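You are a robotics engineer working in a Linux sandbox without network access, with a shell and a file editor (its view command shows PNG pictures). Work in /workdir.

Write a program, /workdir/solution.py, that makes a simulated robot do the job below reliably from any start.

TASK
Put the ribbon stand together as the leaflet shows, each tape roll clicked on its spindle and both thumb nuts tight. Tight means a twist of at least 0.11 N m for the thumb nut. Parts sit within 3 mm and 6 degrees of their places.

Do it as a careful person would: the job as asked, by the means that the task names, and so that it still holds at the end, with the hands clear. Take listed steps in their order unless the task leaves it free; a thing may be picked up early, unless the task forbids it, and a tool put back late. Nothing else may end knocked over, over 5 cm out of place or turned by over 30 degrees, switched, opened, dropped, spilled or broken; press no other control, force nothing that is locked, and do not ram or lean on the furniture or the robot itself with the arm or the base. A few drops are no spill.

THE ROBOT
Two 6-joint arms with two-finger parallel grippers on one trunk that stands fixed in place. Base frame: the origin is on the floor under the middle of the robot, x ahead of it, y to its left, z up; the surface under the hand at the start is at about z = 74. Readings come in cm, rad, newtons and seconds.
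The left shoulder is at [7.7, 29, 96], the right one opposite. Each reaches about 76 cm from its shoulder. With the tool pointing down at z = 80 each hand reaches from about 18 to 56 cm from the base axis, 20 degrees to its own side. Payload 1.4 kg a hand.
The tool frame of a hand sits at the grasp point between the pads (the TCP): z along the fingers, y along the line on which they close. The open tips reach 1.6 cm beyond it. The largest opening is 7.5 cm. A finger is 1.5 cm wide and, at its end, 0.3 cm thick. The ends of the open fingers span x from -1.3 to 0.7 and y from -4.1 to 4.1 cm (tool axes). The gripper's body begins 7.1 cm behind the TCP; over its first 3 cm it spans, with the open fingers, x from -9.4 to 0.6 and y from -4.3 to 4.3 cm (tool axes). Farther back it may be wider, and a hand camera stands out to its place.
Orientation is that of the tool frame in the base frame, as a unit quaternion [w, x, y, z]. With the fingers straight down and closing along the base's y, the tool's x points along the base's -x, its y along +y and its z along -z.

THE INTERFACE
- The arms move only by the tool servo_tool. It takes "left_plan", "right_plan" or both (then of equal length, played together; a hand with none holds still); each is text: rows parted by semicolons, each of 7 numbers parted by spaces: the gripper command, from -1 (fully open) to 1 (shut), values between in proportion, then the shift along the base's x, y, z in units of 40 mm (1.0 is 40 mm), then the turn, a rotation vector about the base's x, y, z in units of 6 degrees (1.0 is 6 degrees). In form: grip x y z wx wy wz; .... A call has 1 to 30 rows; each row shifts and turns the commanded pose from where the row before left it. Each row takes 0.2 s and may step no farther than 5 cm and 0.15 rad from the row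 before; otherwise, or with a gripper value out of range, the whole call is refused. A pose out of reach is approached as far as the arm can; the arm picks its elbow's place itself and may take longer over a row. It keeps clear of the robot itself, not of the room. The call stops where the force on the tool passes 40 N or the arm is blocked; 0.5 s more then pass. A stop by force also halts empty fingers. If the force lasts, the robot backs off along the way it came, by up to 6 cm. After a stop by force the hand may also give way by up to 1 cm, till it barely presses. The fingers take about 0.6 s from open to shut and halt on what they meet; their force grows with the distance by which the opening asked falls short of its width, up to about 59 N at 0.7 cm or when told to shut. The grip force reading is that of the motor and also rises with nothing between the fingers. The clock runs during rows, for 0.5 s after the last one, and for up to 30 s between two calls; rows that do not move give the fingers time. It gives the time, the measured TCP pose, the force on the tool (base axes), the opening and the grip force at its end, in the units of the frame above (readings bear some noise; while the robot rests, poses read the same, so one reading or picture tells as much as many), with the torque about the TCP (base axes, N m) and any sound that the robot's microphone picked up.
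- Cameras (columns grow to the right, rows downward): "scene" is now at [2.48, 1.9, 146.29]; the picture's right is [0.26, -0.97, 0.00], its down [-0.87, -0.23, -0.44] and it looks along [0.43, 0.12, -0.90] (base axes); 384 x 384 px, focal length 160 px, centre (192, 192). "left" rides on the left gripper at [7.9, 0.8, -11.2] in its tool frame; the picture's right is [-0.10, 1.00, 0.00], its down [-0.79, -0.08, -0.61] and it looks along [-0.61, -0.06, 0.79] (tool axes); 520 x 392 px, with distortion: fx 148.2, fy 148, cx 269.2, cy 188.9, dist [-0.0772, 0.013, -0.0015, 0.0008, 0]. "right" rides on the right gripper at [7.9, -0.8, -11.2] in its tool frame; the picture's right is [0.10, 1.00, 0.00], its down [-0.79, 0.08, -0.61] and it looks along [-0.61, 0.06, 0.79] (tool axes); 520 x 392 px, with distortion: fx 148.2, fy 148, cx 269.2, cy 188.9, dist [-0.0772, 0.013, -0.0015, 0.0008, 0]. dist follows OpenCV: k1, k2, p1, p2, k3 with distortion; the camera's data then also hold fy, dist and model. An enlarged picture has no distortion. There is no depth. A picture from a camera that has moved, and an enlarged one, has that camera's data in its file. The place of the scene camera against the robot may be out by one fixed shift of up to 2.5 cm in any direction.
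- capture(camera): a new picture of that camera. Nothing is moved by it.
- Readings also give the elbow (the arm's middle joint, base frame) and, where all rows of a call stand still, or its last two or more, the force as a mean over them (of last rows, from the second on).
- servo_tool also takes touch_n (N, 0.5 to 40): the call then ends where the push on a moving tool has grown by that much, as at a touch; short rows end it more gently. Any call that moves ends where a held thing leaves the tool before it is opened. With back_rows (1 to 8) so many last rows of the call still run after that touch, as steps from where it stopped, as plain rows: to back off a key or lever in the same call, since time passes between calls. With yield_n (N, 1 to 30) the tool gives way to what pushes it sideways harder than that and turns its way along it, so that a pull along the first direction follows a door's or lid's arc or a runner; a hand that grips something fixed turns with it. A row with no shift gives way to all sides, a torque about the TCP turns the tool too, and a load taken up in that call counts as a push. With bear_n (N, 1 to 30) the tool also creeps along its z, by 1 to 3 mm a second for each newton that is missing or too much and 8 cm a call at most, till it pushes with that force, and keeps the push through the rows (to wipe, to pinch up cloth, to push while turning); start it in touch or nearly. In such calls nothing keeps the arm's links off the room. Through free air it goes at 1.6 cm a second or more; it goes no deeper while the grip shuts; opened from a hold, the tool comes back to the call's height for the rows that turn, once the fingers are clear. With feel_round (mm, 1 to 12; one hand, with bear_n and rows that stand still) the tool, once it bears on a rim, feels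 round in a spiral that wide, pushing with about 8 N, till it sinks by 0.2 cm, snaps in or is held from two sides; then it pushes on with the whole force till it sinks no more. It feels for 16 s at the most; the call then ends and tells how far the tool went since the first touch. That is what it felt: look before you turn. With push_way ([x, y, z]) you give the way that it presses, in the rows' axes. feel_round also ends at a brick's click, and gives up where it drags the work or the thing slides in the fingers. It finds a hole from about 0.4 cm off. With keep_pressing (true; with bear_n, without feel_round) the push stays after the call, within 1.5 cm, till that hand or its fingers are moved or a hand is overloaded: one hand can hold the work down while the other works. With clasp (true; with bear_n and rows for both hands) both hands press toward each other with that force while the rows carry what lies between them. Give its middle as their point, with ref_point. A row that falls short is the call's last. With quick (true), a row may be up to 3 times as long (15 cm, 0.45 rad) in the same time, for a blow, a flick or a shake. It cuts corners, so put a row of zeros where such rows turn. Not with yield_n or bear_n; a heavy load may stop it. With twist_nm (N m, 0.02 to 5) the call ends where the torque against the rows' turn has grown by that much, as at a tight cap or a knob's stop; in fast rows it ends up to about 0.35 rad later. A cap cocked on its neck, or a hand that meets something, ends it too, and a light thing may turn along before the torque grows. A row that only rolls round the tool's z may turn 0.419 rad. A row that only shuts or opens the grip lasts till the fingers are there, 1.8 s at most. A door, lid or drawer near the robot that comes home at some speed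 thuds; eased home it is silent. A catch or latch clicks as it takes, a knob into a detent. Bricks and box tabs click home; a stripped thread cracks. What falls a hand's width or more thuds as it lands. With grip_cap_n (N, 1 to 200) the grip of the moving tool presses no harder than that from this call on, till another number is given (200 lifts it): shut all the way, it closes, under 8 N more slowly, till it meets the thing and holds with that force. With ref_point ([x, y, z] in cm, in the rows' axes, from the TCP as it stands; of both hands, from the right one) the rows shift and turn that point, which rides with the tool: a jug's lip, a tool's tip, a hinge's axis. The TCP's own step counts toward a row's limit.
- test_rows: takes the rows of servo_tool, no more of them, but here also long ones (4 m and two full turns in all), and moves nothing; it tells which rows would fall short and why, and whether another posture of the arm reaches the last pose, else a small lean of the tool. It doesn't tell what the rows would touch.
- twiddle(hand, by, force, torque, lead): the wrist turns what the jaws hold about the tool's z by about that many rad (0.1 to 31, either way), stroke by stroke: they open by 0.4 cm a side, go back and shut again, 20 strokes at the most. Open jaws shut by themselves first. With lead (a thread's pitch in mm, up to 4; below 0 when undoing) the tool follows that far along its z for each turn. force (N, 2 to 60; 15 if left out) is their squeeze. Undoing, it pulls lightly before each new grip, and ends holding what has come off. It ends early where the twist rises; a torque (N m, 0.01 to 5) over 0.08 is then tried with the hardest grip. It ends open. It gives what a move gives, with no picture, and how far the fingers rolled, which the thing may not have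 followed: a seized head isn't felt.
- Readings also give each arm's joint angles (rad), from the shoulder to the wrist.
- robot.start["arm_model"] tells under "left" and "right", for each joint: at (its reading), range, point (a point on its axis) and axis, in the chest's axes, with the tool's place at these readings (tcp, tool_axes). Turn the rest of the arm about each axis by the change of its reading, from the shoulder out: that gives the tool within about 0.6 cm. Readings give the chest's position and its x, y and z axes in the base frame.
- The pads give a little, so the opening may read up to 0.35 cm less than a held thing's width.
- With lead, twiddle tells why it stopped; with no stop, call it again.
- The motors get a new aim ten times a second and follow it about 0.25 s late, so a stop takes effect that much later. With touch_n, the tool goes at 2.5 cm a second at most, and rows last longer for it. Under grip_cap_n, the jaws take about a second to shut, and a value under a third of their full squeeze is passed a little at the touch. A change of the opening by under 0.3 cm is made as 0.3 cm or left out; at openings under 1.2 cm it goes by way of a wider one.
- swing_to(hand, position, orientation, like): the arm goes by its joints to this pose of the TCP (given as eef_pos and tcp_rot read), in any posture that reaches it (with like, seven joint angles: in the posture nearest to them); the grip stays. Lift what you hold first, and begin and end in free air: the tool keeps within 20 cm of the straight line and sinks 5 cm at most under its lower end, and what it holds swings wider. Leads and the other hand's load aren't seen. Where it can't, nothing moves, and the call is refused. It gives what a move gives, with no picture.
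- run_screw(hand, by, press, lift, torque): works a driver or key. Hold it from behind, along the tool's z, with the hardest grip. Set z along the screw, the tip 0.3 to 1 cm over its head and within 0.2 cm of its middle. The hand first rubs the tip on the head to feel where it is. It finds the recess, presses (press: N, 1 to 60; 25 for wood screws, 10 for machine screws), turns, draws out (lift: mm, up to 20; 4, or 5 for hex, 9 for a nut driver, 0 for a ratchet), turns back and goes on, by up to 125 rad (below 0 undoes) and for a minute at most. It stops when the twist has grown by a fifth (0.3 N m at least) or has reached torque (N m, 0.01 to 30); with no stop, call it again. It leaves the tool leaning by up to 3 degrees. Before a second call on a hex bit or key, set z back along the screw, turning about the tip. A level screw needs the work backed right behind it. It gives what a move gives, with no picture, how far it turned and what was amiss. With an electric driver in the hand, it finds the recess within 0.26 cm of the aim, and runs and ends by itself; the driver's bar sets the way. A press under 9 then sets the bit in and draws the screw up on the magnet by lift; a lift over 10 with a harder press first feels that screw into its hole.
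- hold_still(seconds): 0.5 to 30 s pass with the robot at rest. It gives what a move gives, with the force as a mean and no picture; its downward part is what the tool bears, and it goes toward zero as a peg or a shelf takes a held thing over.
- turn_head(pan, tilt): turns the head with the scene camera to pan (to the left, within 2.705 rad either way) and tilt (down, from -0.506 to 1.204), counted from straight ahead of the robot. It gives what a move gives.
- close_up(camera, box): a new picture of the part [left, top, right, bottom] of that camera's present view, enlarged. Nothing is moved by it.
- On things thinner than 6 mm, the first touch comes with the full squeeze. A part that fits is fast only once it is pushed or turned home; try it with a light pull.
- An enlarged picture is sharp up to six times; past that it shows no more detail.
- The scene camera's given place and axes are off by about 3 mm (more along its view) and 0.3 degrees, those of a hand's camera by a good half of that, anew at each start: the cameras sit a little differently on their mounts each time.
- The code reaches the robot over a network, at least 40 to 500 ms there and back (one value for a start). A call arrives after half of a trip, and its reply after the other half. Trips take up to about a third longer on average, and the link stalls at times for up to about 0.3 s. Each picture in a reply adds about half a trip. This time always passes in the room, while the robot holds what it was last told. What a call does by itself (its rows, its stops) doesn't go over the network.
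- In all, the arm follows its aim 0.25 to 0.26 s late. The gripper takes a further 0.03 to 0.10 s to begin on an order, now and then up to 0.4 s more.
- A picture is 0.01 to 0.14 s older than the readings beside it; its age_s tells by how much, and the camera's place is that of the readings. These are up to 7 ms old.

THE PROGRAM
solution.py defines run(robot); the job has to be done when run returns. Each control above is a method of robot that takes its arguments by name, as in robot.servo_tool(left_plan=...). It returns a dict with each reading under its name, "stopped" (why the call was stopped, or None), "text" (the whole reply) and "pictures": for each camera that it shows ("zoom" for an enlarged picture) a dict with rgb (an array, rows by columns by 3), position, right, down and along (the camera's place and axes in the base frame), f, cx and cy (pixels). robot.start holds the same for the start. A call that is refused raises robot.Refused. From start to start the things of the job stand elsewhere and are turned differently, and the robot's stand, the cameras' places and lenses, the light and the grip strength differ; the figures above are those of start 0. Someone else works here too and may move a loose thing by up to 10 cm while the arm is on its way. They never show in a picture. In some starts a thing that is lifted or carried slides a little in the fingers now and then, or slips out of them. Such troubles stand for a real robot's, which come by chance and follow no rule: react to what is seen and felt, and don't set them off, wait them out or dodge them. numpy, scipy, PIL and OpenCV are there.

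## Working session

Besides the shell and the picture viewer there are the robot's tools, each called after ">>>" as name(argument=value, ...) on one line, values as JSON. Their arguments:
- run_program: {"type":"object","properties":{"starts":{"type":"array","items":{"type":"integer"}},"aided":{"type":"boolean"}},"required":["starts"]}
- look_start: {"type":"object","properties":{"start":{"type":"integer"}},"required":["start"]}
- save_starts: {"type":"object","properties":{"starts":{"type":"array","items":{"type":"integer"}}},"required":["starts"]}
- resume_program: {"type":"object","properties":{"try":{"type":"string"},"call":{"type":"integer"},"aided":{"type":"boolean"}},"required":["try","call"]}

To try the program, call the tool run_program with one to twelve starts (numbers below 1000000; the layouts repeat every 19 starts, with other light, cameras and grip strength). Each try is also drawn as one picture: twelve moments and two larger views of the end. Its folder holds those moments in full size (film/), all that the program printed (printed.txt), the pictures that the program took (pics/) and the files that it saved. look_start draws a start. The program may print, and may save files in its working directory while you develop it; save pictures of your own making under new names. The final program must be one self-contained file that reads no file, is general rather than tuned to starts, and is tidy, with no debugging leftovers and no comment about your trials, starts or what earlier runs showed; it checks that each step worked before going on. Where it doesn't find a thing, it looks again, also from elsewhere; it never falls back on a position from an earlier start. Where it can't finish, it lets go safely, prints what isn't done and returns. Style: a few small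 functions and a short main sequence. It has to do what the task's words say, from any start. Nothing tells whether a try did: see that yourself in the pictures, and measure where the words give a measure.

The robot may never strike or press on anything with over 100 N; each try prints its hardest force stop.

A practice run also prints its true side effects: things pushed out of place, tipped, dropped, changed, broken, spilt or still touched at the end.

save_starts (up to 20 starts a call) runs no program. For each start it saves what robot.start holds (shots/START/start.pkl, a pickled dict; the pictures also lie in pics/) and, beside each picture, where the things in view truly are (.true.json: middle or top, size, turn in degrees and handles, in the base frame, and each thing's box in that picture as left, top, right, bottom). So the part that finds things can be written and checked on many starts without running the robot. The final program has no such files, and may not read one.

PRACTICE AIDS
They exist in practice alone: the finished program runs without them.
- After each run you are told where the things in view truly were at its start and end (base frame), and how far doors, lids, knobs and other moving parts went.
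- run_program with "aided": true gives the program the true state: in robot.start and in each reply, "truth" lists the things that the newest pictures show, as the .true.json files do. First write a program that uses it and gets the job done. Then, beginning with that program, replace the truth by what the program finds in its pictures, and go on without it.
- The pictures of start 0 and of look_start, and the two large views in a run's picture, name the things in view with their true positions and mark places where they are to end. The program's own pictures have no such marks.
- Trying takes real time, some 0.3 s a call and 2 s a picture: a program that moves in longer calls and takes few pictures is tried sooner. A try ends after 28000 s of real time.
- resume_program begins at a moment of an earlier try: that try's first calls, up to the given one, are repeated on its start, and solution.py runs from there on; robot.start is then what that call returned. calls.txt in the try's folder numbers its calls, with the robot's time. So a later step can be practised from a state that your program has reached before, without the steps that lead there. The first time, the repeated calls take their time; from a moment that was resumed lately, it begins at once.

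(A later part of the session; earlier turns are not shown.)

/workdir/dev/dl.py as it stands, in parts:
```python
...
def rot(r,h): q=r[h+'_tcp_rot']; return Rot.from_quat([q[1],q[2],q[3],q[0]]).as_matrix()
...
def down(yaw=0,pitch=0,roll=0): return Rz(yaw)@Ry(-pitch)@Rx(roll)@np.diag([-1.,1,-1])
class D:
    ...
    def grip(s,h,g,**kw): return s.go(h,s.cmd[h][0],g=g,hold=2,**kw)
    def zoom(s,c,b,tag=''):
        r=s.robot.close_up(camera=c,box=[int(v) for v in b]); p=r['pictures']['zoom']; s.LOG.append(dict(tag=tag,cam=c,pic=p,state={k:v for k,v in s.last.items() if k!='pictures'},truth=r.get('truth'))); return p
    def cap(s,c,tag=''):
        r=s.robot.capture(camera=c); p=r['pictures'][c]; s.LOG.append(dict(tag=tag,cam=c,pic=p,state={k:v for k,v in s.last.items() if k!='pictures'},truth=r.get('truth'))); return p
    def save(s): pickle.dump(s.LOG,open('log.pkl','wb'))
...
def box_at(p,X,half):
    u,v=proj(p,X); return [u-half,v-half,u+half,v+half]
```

View /workdir/tmp/a.png

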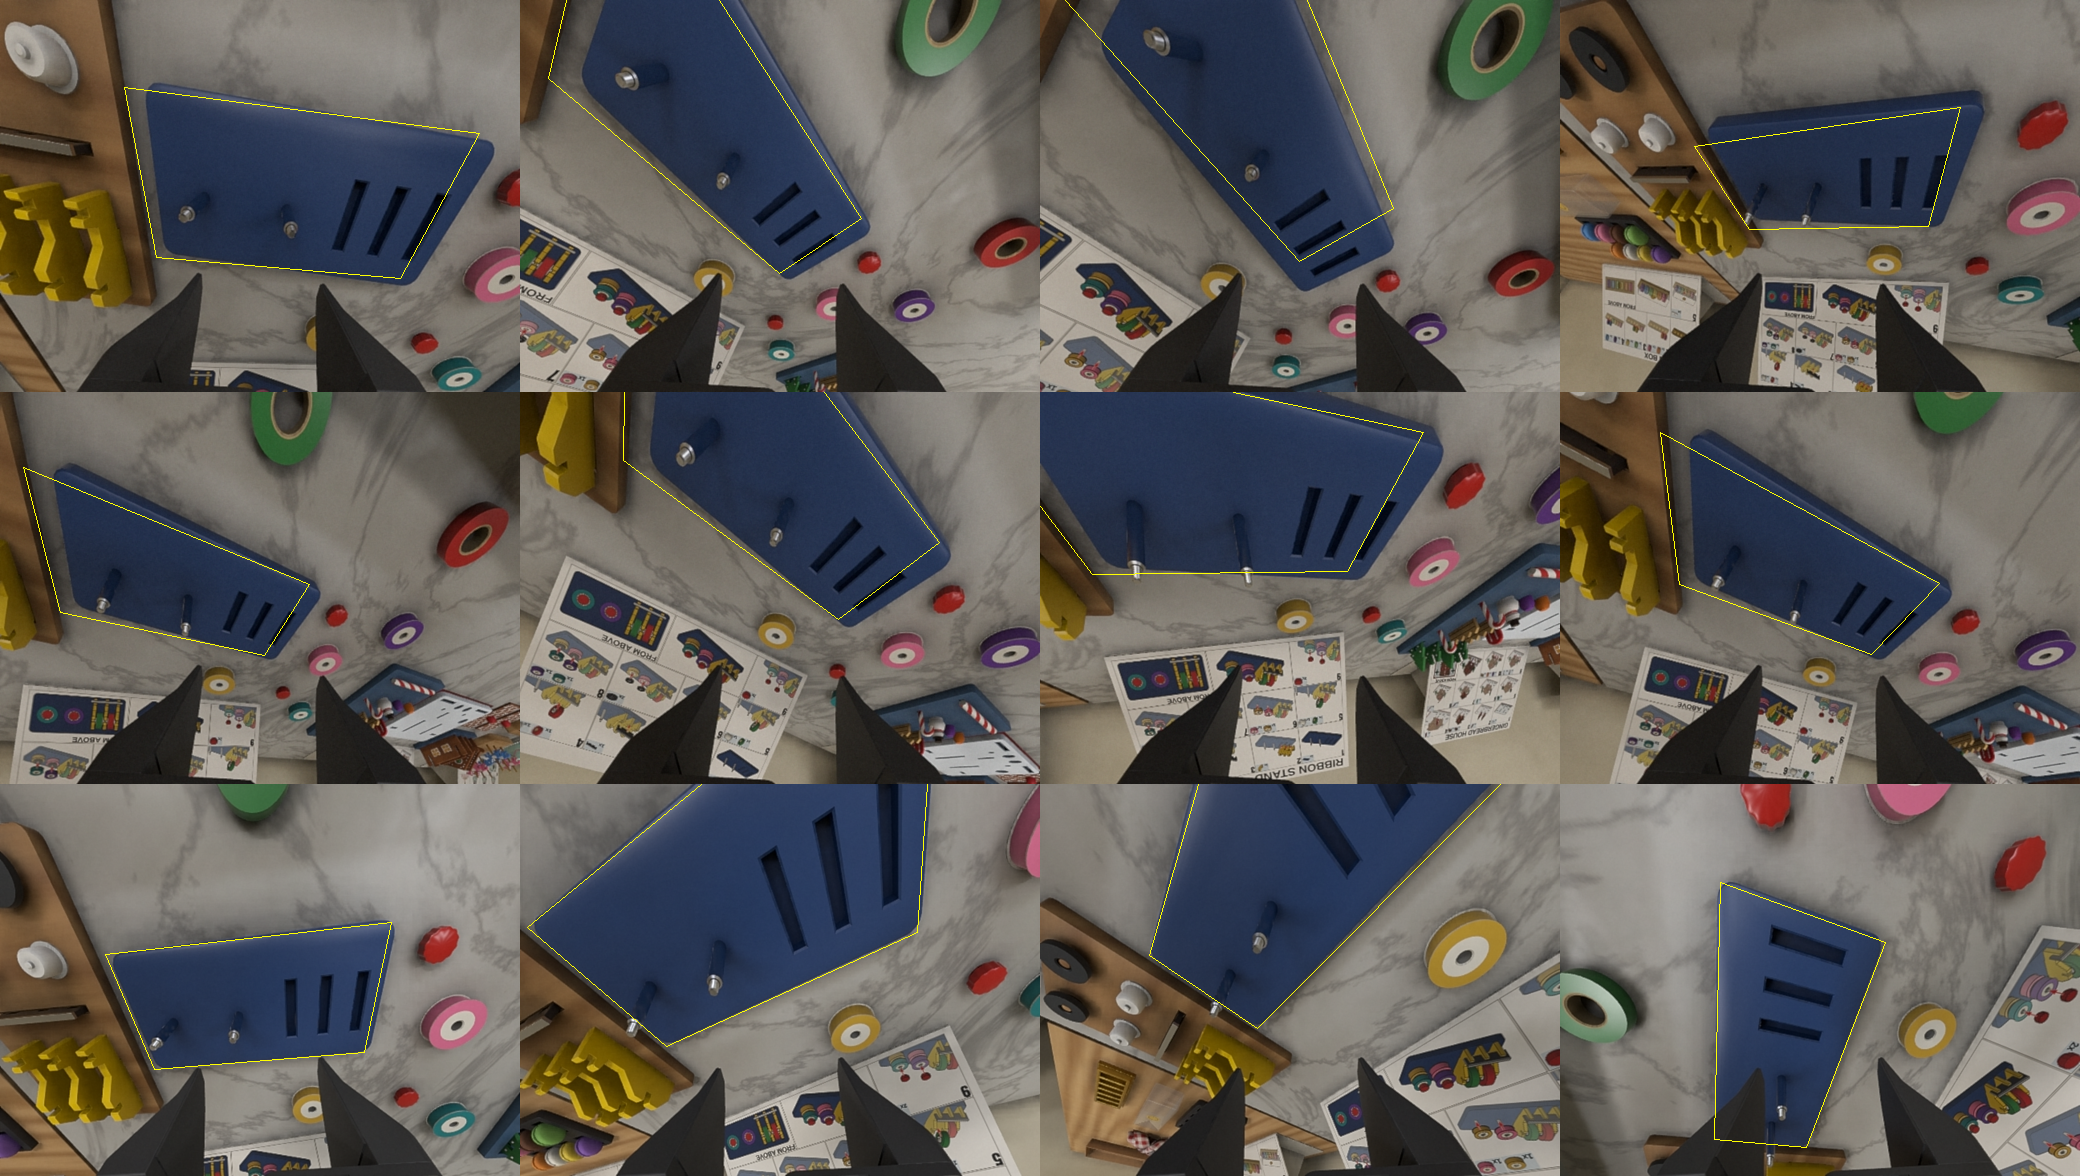

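```bash
cd /workdir; cat > dev/ef.py <<'E'
"""Experimental edge fitter for measuring geometry."""
import numpy as np, cv2
from scipy.spatial.transform import Rotation as Rot
from scipy.ndimage import gaussian_filter1d
def T(R=None,p=(0,0,0)):
    M=np.eye(4); M[:3,3]=p
    if R is not None: M[:3,:3]=R
    return M
def camT(p):
    R=np.array([p['right'],p['down'],p['along']]).T; u,_,v=np.linalg.svd(R)
    return T(u@v,p['position'])
inv=np.linalg.inv
def ap(M,X): return X@M[:3,:3].T+M[:3,3]
def pix(p,Xc): return np.stack([p['cx']+p['f']*Xc[...,0]/Xc[...,2],p['cy']+p['f']*Xc[...,1]/Xc[...,2]],-1)
def tw(x): return T(Rot.from_rotvec(x[3:6]).as_matrix(),x[:3])
def sample(im,uv): return cv2.remap(im,(uv[...,0]-OFF).astype(np.float32),(uv[...,1]-OFF).astype(np.float32),cv2.INTER_LINEAR,borderMode=cv2.BORDER_REPLICATE)
OFF=0.5
def rectify(p,M,xr,yr,z,s=20):
    xs=np.arange(xr[0],xr[1],1/s)+.5/s; ys=np.arange(yr[1],yr[0],-1/s)-.5/s
    X,Y=np.meshgrid(xs,ys); P=np.stack([X,Y,0*X+z],-1)
    return sample(p['rgb'],pix(p,ap(M,P)))
def search(im,uv,n,rng,signed=True):
    s=np.arange(-rng-2,rng+2.01,0.5)
    prof=sample(im,uv[:,None]+s[None,:,None]*n[:,None]).astype(float)
    g=gaussian_filter1d(prof,1.6,axis=1,order=1)
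    if g.ndim==3: g=np.linalg.norm(g,axis=2)
    else: g=-g if signed else abs(g)
    w=g*np.exp(-0.5*(s/rng)**2); w[:,:3]=w[:,-3:]=-1
    k=w.argmax(1); i=np.arange(len(k))
    a,b,c=g[i,k-1],g[i,k],g[i,np.minimum(k+1,len(s)-1)]
    d=np.clip(0.5*(a-c)/np.minimum(a-2*b+c,-1e-9),-1,1)
    return s[k]+0.5*d,b
def rrect(a,b,r,n=8):
    out=[]
    for k,(sx,sy) in enumerate(((1,1),(-1,1),(-1,-1),(1,-1))):
        for t in np.linspace(0,np.pi/2,n)+k*np.pi/2: out.append([sx*(a-r)+r*np.cos(t),sy*(b-r)+r*np.sin(t)])
    return np.array(out)
def blue(rgb):
    f=rgb.astype(np.float32); return np.clip((f[...,2]-f[...,0])/(f.sum(2)+20)/0.15,0,1)
def outline(poly,z0,z1,cam,step=0.3):
    """silhouette samples of a convex prism: point, outward normal"""
    P=[];N=[]
    for a,b in zip(poly,np.roll(poly,-1,0)):
        L=np.linalg.norm(b-a); t=(b-a)/L; n=np.array([t[1],-t[0]])
        z=z0 if (cam[:2]-a)@n>0 else z1
        m=max(1,int(L/step))
        for s in (np.arange(m)+.5)/m: P.append([*(a+s*(b-a)),z]); N.append([*t,0])
    return np.array(P),np.array(N)
def normals(p,M,P,Tn):
    uv=pix(p,ap(M,P)); t=pix(p,ap(M,P+0.01*Tn))-uv; t/=np.linalg.norm(t,axis=1)[:,None]
    return uv,np.stack([-t[:,1],t[:,0]],1)
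def inside(p,M,P,uv,m=4):
    H,W=p['rgb'].shape[:2]
    return (ap(M,P)[:,2]>2)&(uv[:,0]>m)&(uv[:,0]<W-m)&(uv[:,1]>m)&(uv[:,1]<H-m)
E
cat > tmp/m1.py <<'E'
import sys; sys.path.insert(0,'/workdir/dev')
from ef import *; from dl import Rz
import pickle
from scipy.optimize import least_squares
def fit(p,M,h=2.0):
    im=blue(p['rgb'])
    for rng in (40,30,20,12,8,5,3,2,2):
        P,Tn=outline(rrect(13.5,6.5,1.0),0,h,inv(M)[:3,3])
        uv,n=normals(p,M,P,Tn); ok=inside(p,M,P,uv)
        d,g=search(im,uv,n,rng); ok&=g>0.05
        tgt=(uv+d[:,None]*n)[ok]; P=P[ok]; n=n[ok]
        f=lambda x:np.r_[((pix(p,ap(M@tw(x),P))-tgt)*n).sum(1),x[:3]*0.3,x[3:]*10]
        r=least_squares(f,np.zeros(6),loss='cauchy',f_scale=rng/5); M=M@tw(r.x)
    return M,np.median(abs(r.fun)),len(P)
if __name__=='__main__':
    L=pickle.load(open('/workdir/runs/006_start6/log.pkl','rb'))
    B=T(Rz(-90),[40.5,1,74]); ims=[]
    for k in (1,25,28):
        p=L[k]['pic']; M,e,n=fit(p,inv(camT(p))@B); print(k,e,n)
        im=rectify(p,M,(-14,14),(-7,7),2,40)[:,:,::-1].copy()
        im=np.clip(im*2.0,0,255).astype(np.uint8)
        for x in range(-14,15): cv2.line(im,((x+14)*40,0),((x+14)*40,12 if x%5 else 30),(0,0,255),1)
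        for y in range(-7,8): cv2.line(im,(0,(7-y)*40),(12 if y%5 else 30,(7-y)*40),(0,0,255),1)
        ims.append(im)
    cv2.imwrite('/workdir/tmp/a.png',np.vstack(ims))
E
python3 tmp/m1.py
```

```text
1 0.10705441791804207 266
25 0.1107861687531366 264
28 0.11579246137691176 227
```

View /workdir/tmp/a.png

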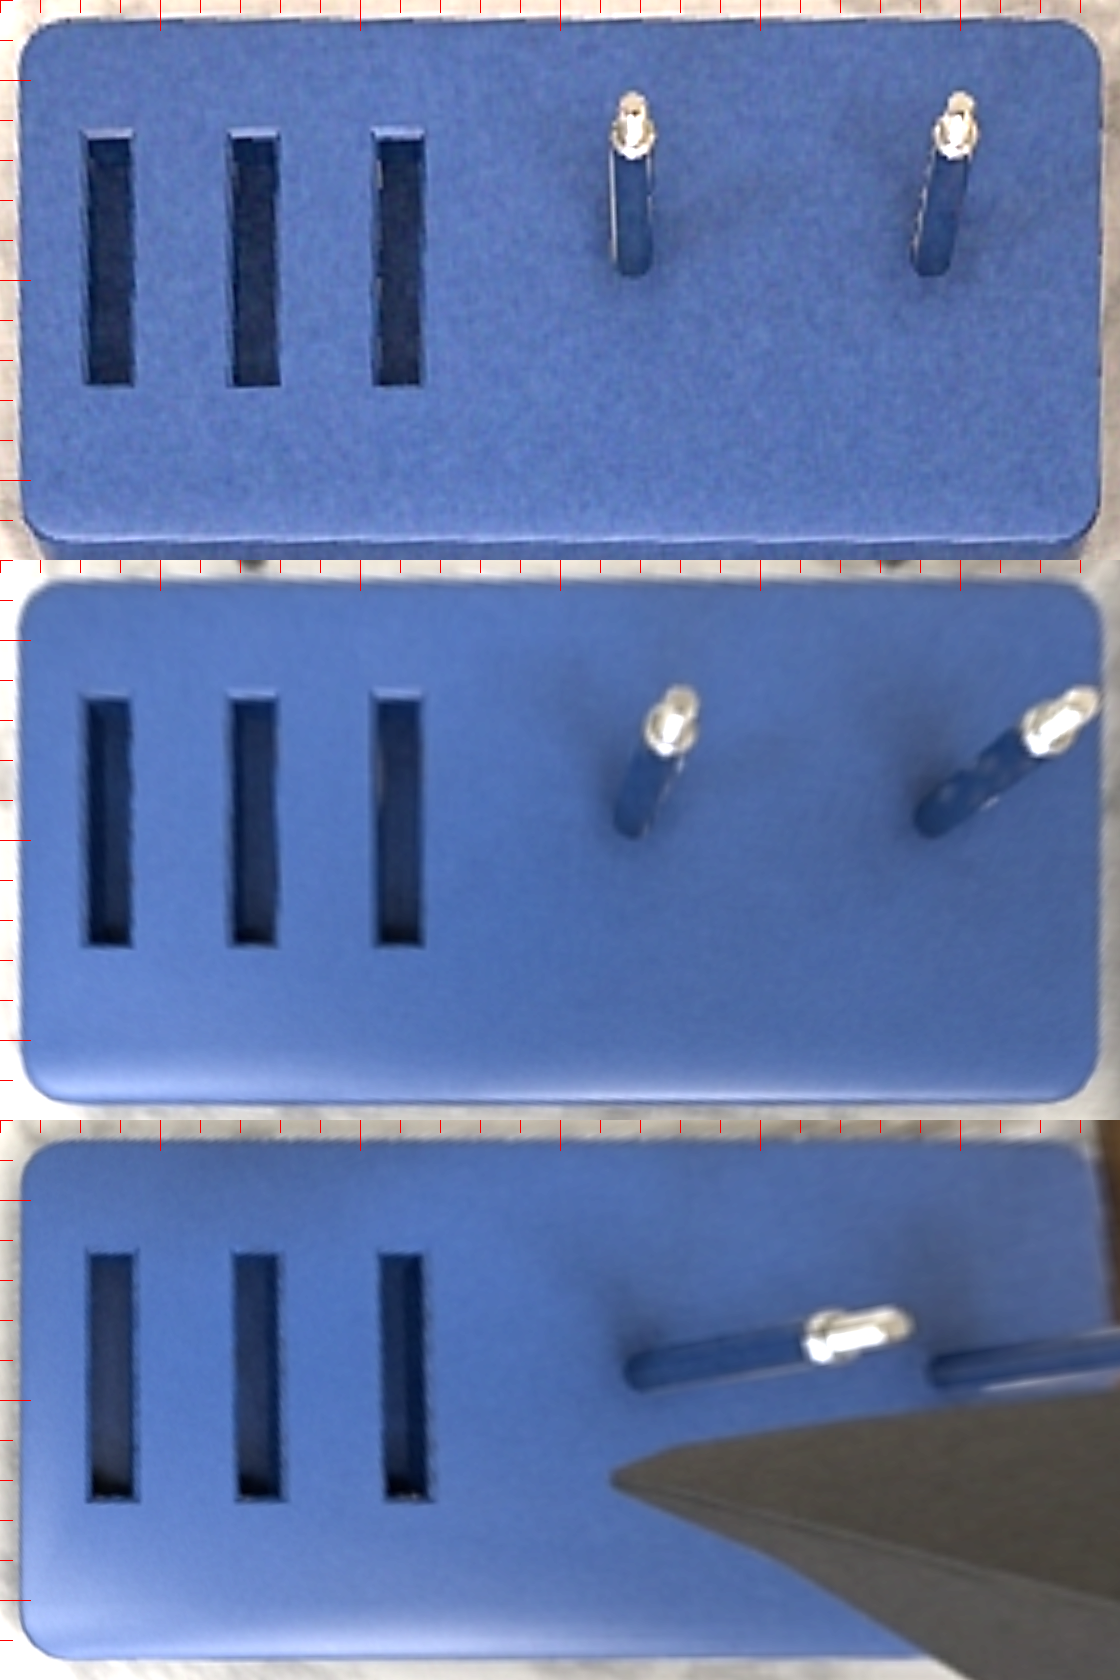

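```bash
cd /workdir; cat > tmp/m2.py <<'E'
import sys; sys.path.insert(0,'/workdir/dev'); sys.path.insert(0,'/workdir/tmp')
from ef import *; from dl import Rz
from m1 import fit
import pickle
from scipy.optimize import least_squares
out={}
for run,B in (('006_start6',T(Rz(-90),[40.5,1,74])),('006_start1',T(Rz(-92),[39.5,-.5,74]))):
    L=pickle.load(open(f'/workdir/runs/{run}/log.pkl','rb'))
    res=[]
    for e in L[3:]:
        p=e['pic']; C=camT(p); M,r,n=fit(p,inv(C)@B)
        Ct=B@inv(M)
        dr=np.degrees(Rot.from_matrix(Ct[:3,:3]@C[:3,:3].T).as_rotvec())
        h=e['cam']; tcp=np.array(e['state'][h+'_eef_pos']); dt=ap(Ct@inv(C),tcp)-tcp
        print(h[0],np.round(e['state'][h+'_joint angles'],2)[[0,1,3,4,5,6]],'dt',np.round(dt,2),'dr',np.round(dr,1),round(r,2),n)
        res.append((e,M,r,n,B))
    out[run]=res
pickle.dump(out,open('/workdir/tmp/m2.pkl','wb'))
E
python3 tmp/m2.py | head -44
```

```text
r [0.58 1.07 0.64 1.43 1.56 0.59] dt [ 0.14 -0.47 -0.26] dr [-2.7 -0.3  2. ] 0.09 266
r [0.82 0.83 0.87 1.2  1.57 0.08] dt [-0.12 -0.57 -0.51] dr [-3.4 -2.5  1.4] 0.11 223
r [ 0.81  1.11  0.35  1.46  1.56 -0.04] dt [-0.72 -1.44 -2.21] dr [-5.8  1.   1.8] 0.09 212
r [1.02 0.85 0.76 1.52 2.1  1.28] dt [ 0.09 -0.53 -0.45] dr [-3.8 -2.   1.3] 0.1 260
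r [0.82 0.4  1.47 0.88 1.55 0.52] dt [-0.08 -0.55 -0.7 ] dr [-3.5 -1.8  1.4] 0.08 261
r [0.84 0.57 1.22 0.92 1.82 0.25] dt [-0.08 -0.63 -0.35] dr [-3.6 -1.8  1.1] 0.13 200
r [0.77 0.22 1.93 0.27 1.73 0.65] dt [ 0.13 -0.47 -0.76] dr [-3.9 -1.   0.6] 0.08 181
r [0.87 0.46 1.45 0.89 1.8  0.51] dt [ 0.15 -0.67 -0.41] dr [-3.7 -1.4  1.1] 0.08 258
r [0.83 0.36 1.59 0.91 2.22 1.52] dt [ 0.41 -0.01 -0.02] dr [-4.7  1.   0.7] 0.07 134
r [0.92 0.8  0.92 1.34 1.85 1.12] dt [ 0.04 -0.62 -0.59] dr [-3.7 -2.   1.4] 0.09 262
r [0.78 0.64 1.25 1.15 1.96 0.79] dt [-0.01 -0.53 -0.14] dr [-3.6 -0.7  1.6] 0.1 239
r [0.94 0.36 1.6  0.93 2.34 1.38] dt [11.25 12.66 -5.91] dr [-34.1  19.1 -21.7] 0.08 137
r [1.01 0.16 1.83 0.54 2.12 0.88] dt [ 0.19 -0.71 -0.56] dr [-4.2 -1.5  0.5] 0.08 200
r [ 0.76  0.48  1.27  1.02  1.32 -0.22] dt [ 0.3  -0.82 -0.27] dr [-2.8 -0.8  1.5] 0.06 198
r [0.86 0.26 1.69 0.65 1.92 0.85] dt [ 0.17 -0.67 -0.56] dr [-3.9 -1.1  0.8] 0.09 259
r [ 0.56  0.06  2.05  0.2   1.25 -0.27] dt [ 0.26 -0.82 -0.56] dr [-2.6 -0.6  0.5] 0.07 176
r [1.   0.58 1.21 0.99 2.3  1.52] dt [-0.29 -1.17 -0.3 ] dr [-3.2 -1.7  1.9] 0.07 140
r [0.72 0.21 1.98 0.15 1.49 0.04] dt [ 0.47 -0.98 -0.6 ] dr [-2.8 -0.3  1. ] 0.07 165
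r [0.93 0.54 1.21 1.37 2.21 1.78] dt [ 0.13 -0.14 -0.02] dr [-4.3 -0.4  1. ] 0.09 173
r [0.84 0.37 1.69 0.62 1.45 0.25] dt [ 0.26 -1.03 -0.4 ] dr [-3.  -0.9  1.5] 0.06 206
r [0.93 0.43 1.56 0.8  1.82 1.13] dt [ 0.13 -0.71 -0.79] dr [-3.8 -1.9  1.1] 0.1 262
r [ 0.79  0.36  1.63  0.76  1.67 -0.2 ] dt [-0.21 -0.33 -0.29] dr [-3.7 -2.1  1.3] 0.2 263
l [0.62 0.92 0.8  1.43 1.56 0.62] dt [-0.44 -0.29 -0.13] dr [-0.4 -1.9 -0.6] 0.11 264
l [0.65 0.78 1.11 0.98 1.71 0.3 ] dt [-0.13 -0.04 -0.1 ] dr [-0.4 -1.3 -0.6] 0.08 207
l [ 0.61  0.87  0.87  1.08  1.39 -0.1 ] dt [0.   0.03 0.  ] dr [-0.4 -0.6 -0.7] 0.09 171
l [ 0.66  0.73  1.26  1.06  1.66 -0.53] dt [ 0.79 -0.21 -0.07] dr [-0.4  2.9 -0.3] 0.12 227
l [ 0.79  1.1   0.58  1.51  1.66 -0.05] dt [-0.1  -0.3  -0.31] dr [-0.4 -1.4 -0.3] 0.1 252
l [ 0.79  1.1   0.58  1.51  1.66 -0.05] dt [-0.11 -0.3  -0.31] dr [-0.4 -1.4 -0.3] 0.1 252
l [ 0.75  0.64  1.49  1.18  1.78 -0.61] dt [-0.01  3.42 -0.44] dr [-18.7  -0.7  -0.6] 0.19 192
l [ 0.76  0.54  1.69  0.91  1.55 -2.04] dt [-0.12 -0.3  -0.02] dr [-0.4 -0.3 -0.6] 0.12 253
l [ 0.61  0.13  2.31  0.25  1.4  -2.04] dt [-0.26 -0.26  0.38] dr [ 0.3 -1.2 -0.5] 0.11 243
l [ 0.82  0.52  1.81  0.52  1.53 -1.3 ] dt [-0.32 -0.18  0.06] dr [-0.4 -2.2 -0.4] 0.13 203
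l [ 0.79  0.5   1.74  0.99  1.69 -1.15] dt [ 0.19 -0.4   0.23] dr [-0.8  0.9 -0.6] 0.07 219
l [ 0.95  0.97  0.87  1.52  1.73 -0.98] dt [-0.02 -0.48 -0.28] dr [-0.7 -0.6 -0.1] 0.08 246
l [ 0.74  0.58  1.68  0.7   1.77 -0.4 ] dt [-0.55 -0.35 -0.21] dr [-0.2 -2.8 -0.6] 0.14 216
l [ 0.77  0.72  1.3   1.24  1.8  -0.08] dt [-0.62 -0.19 -0.63] dr [-0.9 -3.6 -0.5] 0.08 163
l [ 0.92  0.66  1.63  0.98  1.65 -1.31] dt [-2.13  2.35 -4.88] dr [-11.6 -21.2  -8.6] 0.2 145
l [ 0.68  0.24  2.06  0.45  1.36 -1.6 ] dt [-0.04 -0.34  0.27] dr [ 0.2 -0.3 -0.5] 0.15 251
l [ 0.97  0.45  1.71  0.81  1.56 -1.08] dt [-0.23 -0.05 -0.08] dr [-0.6 -0.9 -0.5] 0.06 183
l [ 0.92  0.64  1.51  0.94  1.85 -0.78] dt [-0.45 -0.36 -0.32] dr [-0.5 -1.6 -0.7] 0.16 232
l [ 0.99  0.31  2.2   0.42  1.85 -1.44] dt [-0.36 -0.26 -0.16] dr [-0.2 -1.4 -0.2] 0.11 223
l [ 0.84  0.12  2.25  0.46  1.85 -0.91] dt [-0.48 -0.23  0.19] dr [ 0.  -1.3 -0.9] 0.15 220
l [ 0.67  0.36  2.07  0.62  1.56 -1.79] dt [-0.23 -0.27  0.15] dr [-0.1 -1.4 -0.4] 0.11 210
l [ 0.67  0.3   2.09  0.33  1.63 -0.96] dt [-0.23 -0.08  0.12] dr [-0.2 -1.6 -0.5] 0.21 246
```

```bash
cd /workdir; cat > solution.py <<'E'
import sys; sys.path.insert(0,'/workdir/dev')
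from dl import *
def run(robot):
    d=D(robot); h='right'
    dt=np.array([0.1,-0.5,-0.5]); dR=Rot.from_rotvec(np.radians([-3.2,-1.3,1.4])).as_matrix()
    def go(p,R,**k): return d.go(h,np.array(p)-dt,dR.T@R,**k)
    G=lambda w:1-2*w/7.5
    d.go('left',[22,50,100],down(),quiet=True)
    d.last=robot.turn_head(pan=0.0,tilt=0.9)
    def show(tag,off,half=33):
        d.go(h,[36,-15,100],down(0),quiet=True)
        for R in (down(0,40,90),down(-30,40,75)):
            r=d.go(h,[30,-3,116],R,quiet=True)
            p=d.cap('scene','s'); X=np.array(r['right_eef_pos'])+rot(r,h)@off
            d.zoom('scene',box_at(p,X,half),tag)
        d.zoom(h,[220,90,320,165],tag+'_own')
        d.go(h,[36,-15,100],down(0),quiet=True)
    for tag,p,yaw,w,off in (('cheek',[48.5,-17.5,79.0],-1,2.6,[1,0,1.5]),('bar',[38.7,-22.6,77.9],89,2.2,[0,0,1]),('spindle',[33.9,-18.5,78.1],0,4.5,[0,0,1]),('ring',[27.9,-18.4,77.9],0,5.5,[0,0,1])):
        p=np.array(p); R=down(yaw)
        go(p+[0,0,7],R,g=G(w),quiet=True); go(p+[0,0,2.5],R,quiet=True); d.zoom(h,[200,60,340,166],tag+'_pre')
        go(p,R,step=1); d.grip(h,1,grip_cap_n=30); d.zoom(h,[200,60,340,166],tag+'_grip')
        go(p+[0,0,7],R,step=1)
        show(tag,off,36 if tag in('cheek','bar') else 25)
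        go(p+[0,0,7],R,quiet=True); go(p+[0,0,3],R,quiet=True); go(p,R,step=0.5); d.grip(h,G(w)); go(p+[0,0,7],R,quiet=True)
    d.save()
E
```

```text
(no output)
```

>>> run_program(starts=[6], aided=true)

```text
start 6: the program ran to its end; ended at 137 s after 86 calls; force stops 0; side effects: none; picture: runs/007_start6/film.png
truly, at the start (base frame, cm): ribbon stand base middle [40.5, 1.0, 78.3], turned -90.0 degrees; stand cheek middle [47.3, -17.5, 77.7], turned -91.0 degrees; stand cheek middle [47.3, -21.7, 77.7], turned -91.0 degrees; stand cheek middle [47.2, -25.9, 77.7], turned -91.0 degrees; tear bar middle [38.7, -22.6, 76.5], turned -91.0 degrees; tape spindle middle [33.9, -18.5, 77.0], turned -91.0 degrees; tape spindle middle [33.8, -26.0, 77.0], turned -91.0 degrees; pink ribbon spool middle [44.6, 23.5, 75.1], turned 146.0 degrees; gold ribbon spool middle [55.8, 7.8, 75.1], turned 173.0 degrees; purple ribbon spool middle [34.7, 31.4, 75.1], turned 113.0 degrees; teal ribbon spool middle [60.9, 29.7, 75.1], turned -2.0 degrees; spacer ring middle [27.9, -18.4, 77.0], turned -91.0 degrees; spacer ring middle [27.8, -25.9, 77.0], turned -91.0 degrees; red tape roll middle [22.4, 26.8, 74.9], turned -89.0 degrees; green tape roll middle [23.8, 2.8, 74.9], turned -83.0 degrees; thumb nut middle [36.5, 19.2, 74.9], turned 82.0 degrees
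truly, at the end (base frame, cm): ribbon stand base middle [40.5, 1.0, 78.3], turned -90.0 degrees; stand cheek middle [47.3, -17.4, 78.4], turned -90.0 degrees; stand cheek middle [47.3, -21.6, 77.7], turned -91.0 degrees; stand cheek middle [47.2, -25.8, 77.7], turned -91.0 degrees; tear bar middle [37.5, -22.5, 76.1], turned -91.0 degrees; tape spindle middle [34.0, -18.4, 77.0], turned -91.0 degrees; tape spindle middle [33.8, -25.9, 77.0], turned -91.0 degrees; pink ribbon spool middle [44.6, 23.5, 75.1], turned 146.0 degrees; gold ribbon spool middle [55.8, 7.8, 75.1], turned 173.0 degrees; purple ribbon spool middle [34.7, 31.4, 75.1], turned 113.0 degrees; teal ribbon spool middle [60.9, 29.7, 75.1], turned -2.0 degrees; spacer ring middle [28.0, -18.5, 77.0], turned -91.0 degrees; spacer ring middle [27.8, -25.9, 77.0], turned -91.0 degrees; red tape roll middle [22.4, 26.8, 74.9], turned -89.0 degrees; green tape roll middle [23.8, 2.8, 74.9], turned -83.0 degrees; thumb nut middle [36.5, 19.2, 74.9], turned 82.0 degrees
go right [ 48.4 -17.   79.5] err [0.11 0.08 0.51] [-0.34 -0.75  0.2 ] None w 2.62 F [0.1, 0.0, 0.4] 10.7
go right [ 48.4 -17.   79.5] err [-0.01 -0.1   0.  ] [-0.44 -0.06  0.22] None w 0.95 F [0.5, -0.3, 0.9] 12.6
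go right [ 48.4 -17.   86.5] err [-0.09 -0.18 -0.65] [-0.54  0.4   0.12] None w 0.95 F [0.4, -0.9, -1.3] 15.2
go right [ 48.4 -17.   79.5] err [ 0.27 -0.05  1.1 ] [-0.21 -0.41  0.1 ] None w 0.95 F [0.1, 1.3, 4.8] 34.1
go right [ 48.4 -17.   79.5] err [0.51 0.03 1.01] [-0.11 -0.98  0.08] None w 2.55 F [2.0, 1.2, 1.5] 35.5
go right [ 38.6 -22.1  78.4] err [0.22 0.1  0.29] [-0.12 -0.34 -0.28] None w 2.17 F [1.2, -0.1, 0.5] 44.1
go right [ 38.6 -22.1  78.4] err [-0.04 -0.01  0.19] [-0.02  0.22 -0.11] None w 0.53 F [-0.8, -0.3, 0.1] 46.2
go right [ 38.6 -22.1  85.4] err [-0.07 -0.11 -0.2 ] [-0.26  0.63 -0.25] None w 0.53 F [0.7, -0.1, -1.1] 48.9
go right [ 38.6 -22.1  78.4] err [ 0.33 -0.05  0.93] [-0.2  -0.43 -0.12] None w 0.53 F [-0.3, -0.2, 5.5] 69.8
go right [ 38.6 -22.1  78.4] err [0.42 0.02 0.72] [ 0.03 -1.01  0.02] None w 2.2 F [-1.5, 0.0, 2.1] 71.2
go right [ 33.8 -18.   78.6] err [ 0.44 -0.01  0.41] [ 0.   -0.27  0.02] None w 4.52 F [0.6, -0.5, 1.1] 79.7
go right [ 33.8 -18.   78.6] err [ 0.39 -0.07  0.33] [-0.11 -0.16  0.14] None w 2.36 F [0.9, 1.0, 0.9] 81.8
go right [ 33.8 -18.   85.6] err [ 0.1  -0.16  0.01] [-0.33  0.42  0.16] None w 2.36 F [-0.7, 0.1, -1.6] 84.5
go right [ 33.8 -18.   78.6] err [ 0.44 -0.02  0.46] [-0.34 -0.04  0.03] None w 2.36 F [0.1, 0.3, 0.3] 102.5
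go right [ 33.8 -18.   78.6] err [ 0.34 -0.01  0.27] [-0.45 -0.15  0.14] None w 4.45 F [-0.1, 0.5, -1.1] 104.0
go right [ 27.8 -17.9  78.4] err [ 0.41 -0.04  0.39] [-0.22 -0.16  0.14] None w 5.43 F [-0.6, 0.4, 1.0] 110.6
go right [ 27.8 -17.9  78.4] err [ 0.34 -0.07  0.27] [-0.33  0.19  0.03] None w 3.88 F [0.3, -0.3, 0.6] 112.7
go right [ 27.8 -17.9  85.4] err [ 0.01 -0.2   0.  ] [-0.33  0.54  0.04] None w 3.88 F [-0.5, -1.1, -0.9] 115.3
go right [ 27.8 -17.9  78.4] err [ 0.45 -0.12  0.42] [-0.45 -0.15  0.03] None w 3.88 F [-0.1, 0.9, 0.3] 133.8
go right [ 27.8 -17.9  78.4] err [ 0.42 -0.13  0.43] [-0.45 -0.04  0.03] None w 5.47 F [0.2, 0.5, -0.6] 135.7
```

```bash
cd /workdir; cat > tmp/logm.py <<'E'
import sys,pickle,cv2,numpy as np,re
# usage: logm.py run regex cols scale [gain]
L=pickle.load(open(f'/workdir/runs/{sys.argv[1]}/log.pkl','rb')); cols=int(sys.argv[3]); sc=float(sys.argv[4]); gain=float(sys.argv[5]) if len(sys.argv)>5 else 1
ims=[]
for i,e in enumerate(L):
    if re.fullmatch(sys.argv[2],e['tag']):
        im=cv2.resize(np.clip(e['pic']['rgb'][:,:,::-1]*float(gain),0,255).astype(np.uint8),None,fx=sc,fy=sc,interpolation=cv2.INTER_CUBIC if sc>1 else cv2.INTER_AREA)
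        cv2.putText(im,f"{i} {e['tag']}",(3,14),0,0.5,(0,255,255),1); ims.append(im)
H=max(i.shape[0] for i in ims);W=max(i.shape[1] for i in ims)
ims=[cv2.copyMakeBorder(i,0,H-i.shape[0],0,W-i.shape[1],cv2.BORDER_CONSTANT) for i in ims]
while len(ims)%cols: ims.append(ims[0]*0)
cv2.imwrite('/workdir/tmp/a.png',np.vstack([np.hstack(ims[k:k+cols]) for k in range(0,len(ims),cols)]))
E
python3 tmp/logm.py 007_start6 '.*_(grip|own)' 4 0.8 1.3; cp tmp/a.png tmp/b.png; python3 tmp/logm.py 007_start6 'cheek|bar|spindle|ring' 4 1.2 1.3
```

```text
(no output)
```

View /workdir/tmp/a.png

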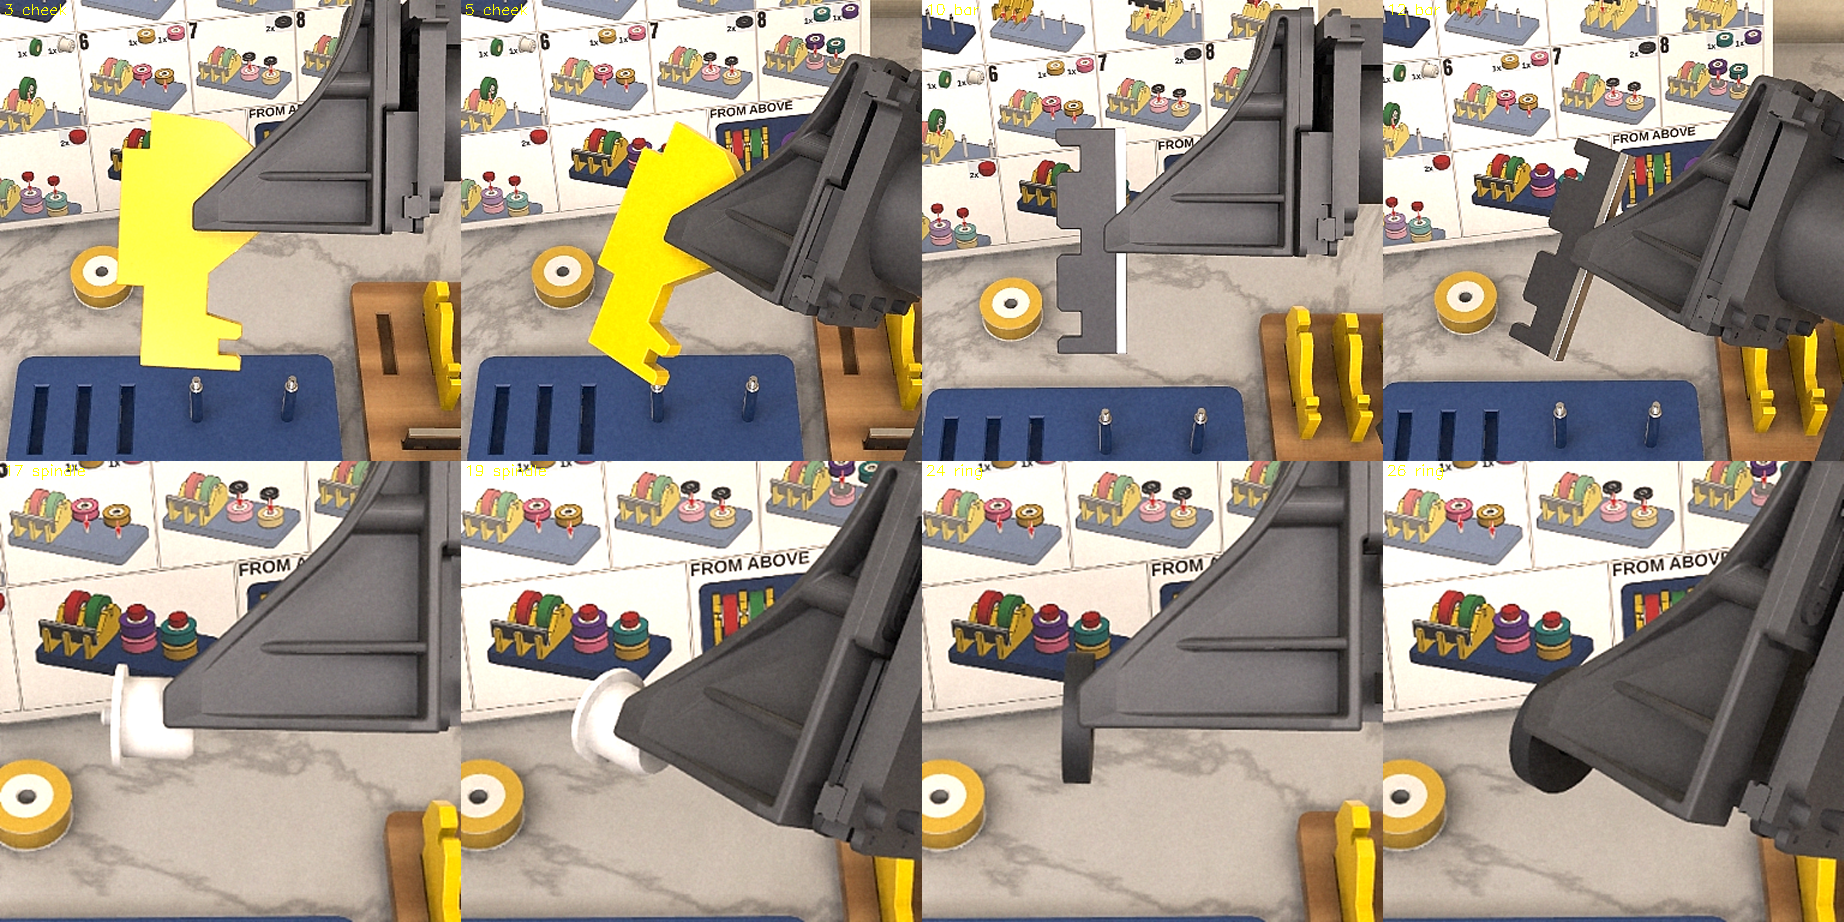

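View /workdir/tmp/b.png

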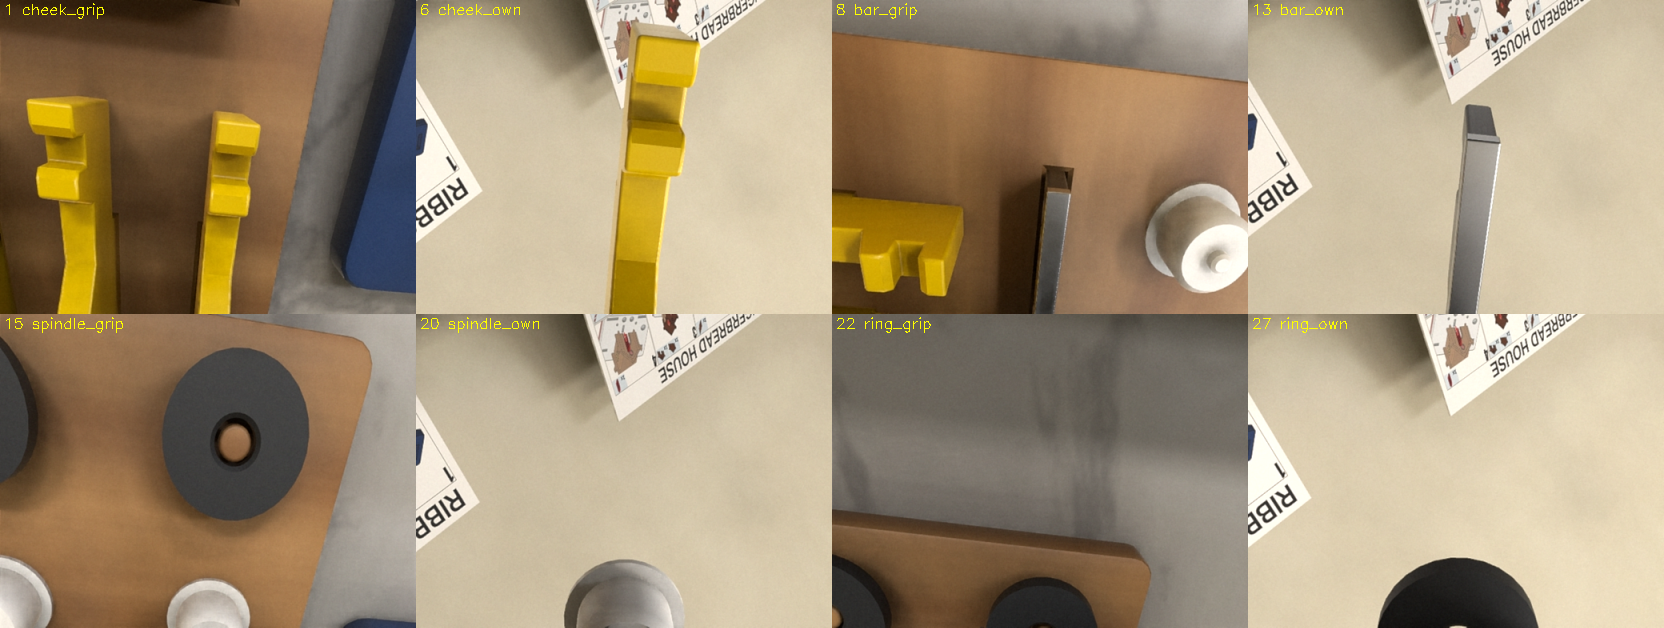

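```bash
cd /workdir; cat > tmp/m3.py <<'E'
import sys; sys.path.insert(0,'/workdir/dev')
from ef import *; from dl import *
L=pickle.load(open('/workdir/runs/007_start6/log.pkl','rb'))
ims=[]
for k,w,xr,yr in ((3,0.5,(-6,8.5),(-4.5,2.5)),(10,0.3,(-6,8.5),(-4.5,1)),(17,0,(-3,4.25),(-3.8,0.5))):
    e=L[k]; p=e['pic']; st=e['state']
    H=T(rot(st,'right'),st['right_eef_pos'])
    # plane frame: X=tool x, Y=-tool z, Z=tool y
    F=H@T(np.array([[1,0,0],[0,0,-1],[0,1,0]]).T*1.0)
    M=inv(camT(p))@F
    print(inv(M)[:3,3])
    s=100 if k!=17 else 200
    im=rectify(p,M,xr,yr,w,s)[:,:,::-1].copy()
    for x in np.arange(np.ceil(xr[0]),xr[1],1): 
        u=int((x-xr[0])*s); cv2.line(im,(u,0),(u,15),(0,0,255),1); cv2.putText(im,'%d'%x,(u,28),0,0.5,(0,0,255),1)
    for y in np.arange(np.ceil(yr[0]),yr[1],1): 
        v=int((yr[1]-y)*s); cv2.line(im,(0,v),(15,v),(0,0,255),1); cv2.putText(im,'%d'%y,(18,v),0,0.5,(0,0,255),1)
    ims.append(im[:,:1450])
cv2.imwrite('/workdir/tmp/a.png',np.vstack(ims))
E
python3 tmp/m3.py
```

```text
[-0.78253163 -2.34268638 41.33608429]
[-0.55422678 -2.59059371 40.89345494]
[-0.57261265 -2.52478887 41.30766098]
```

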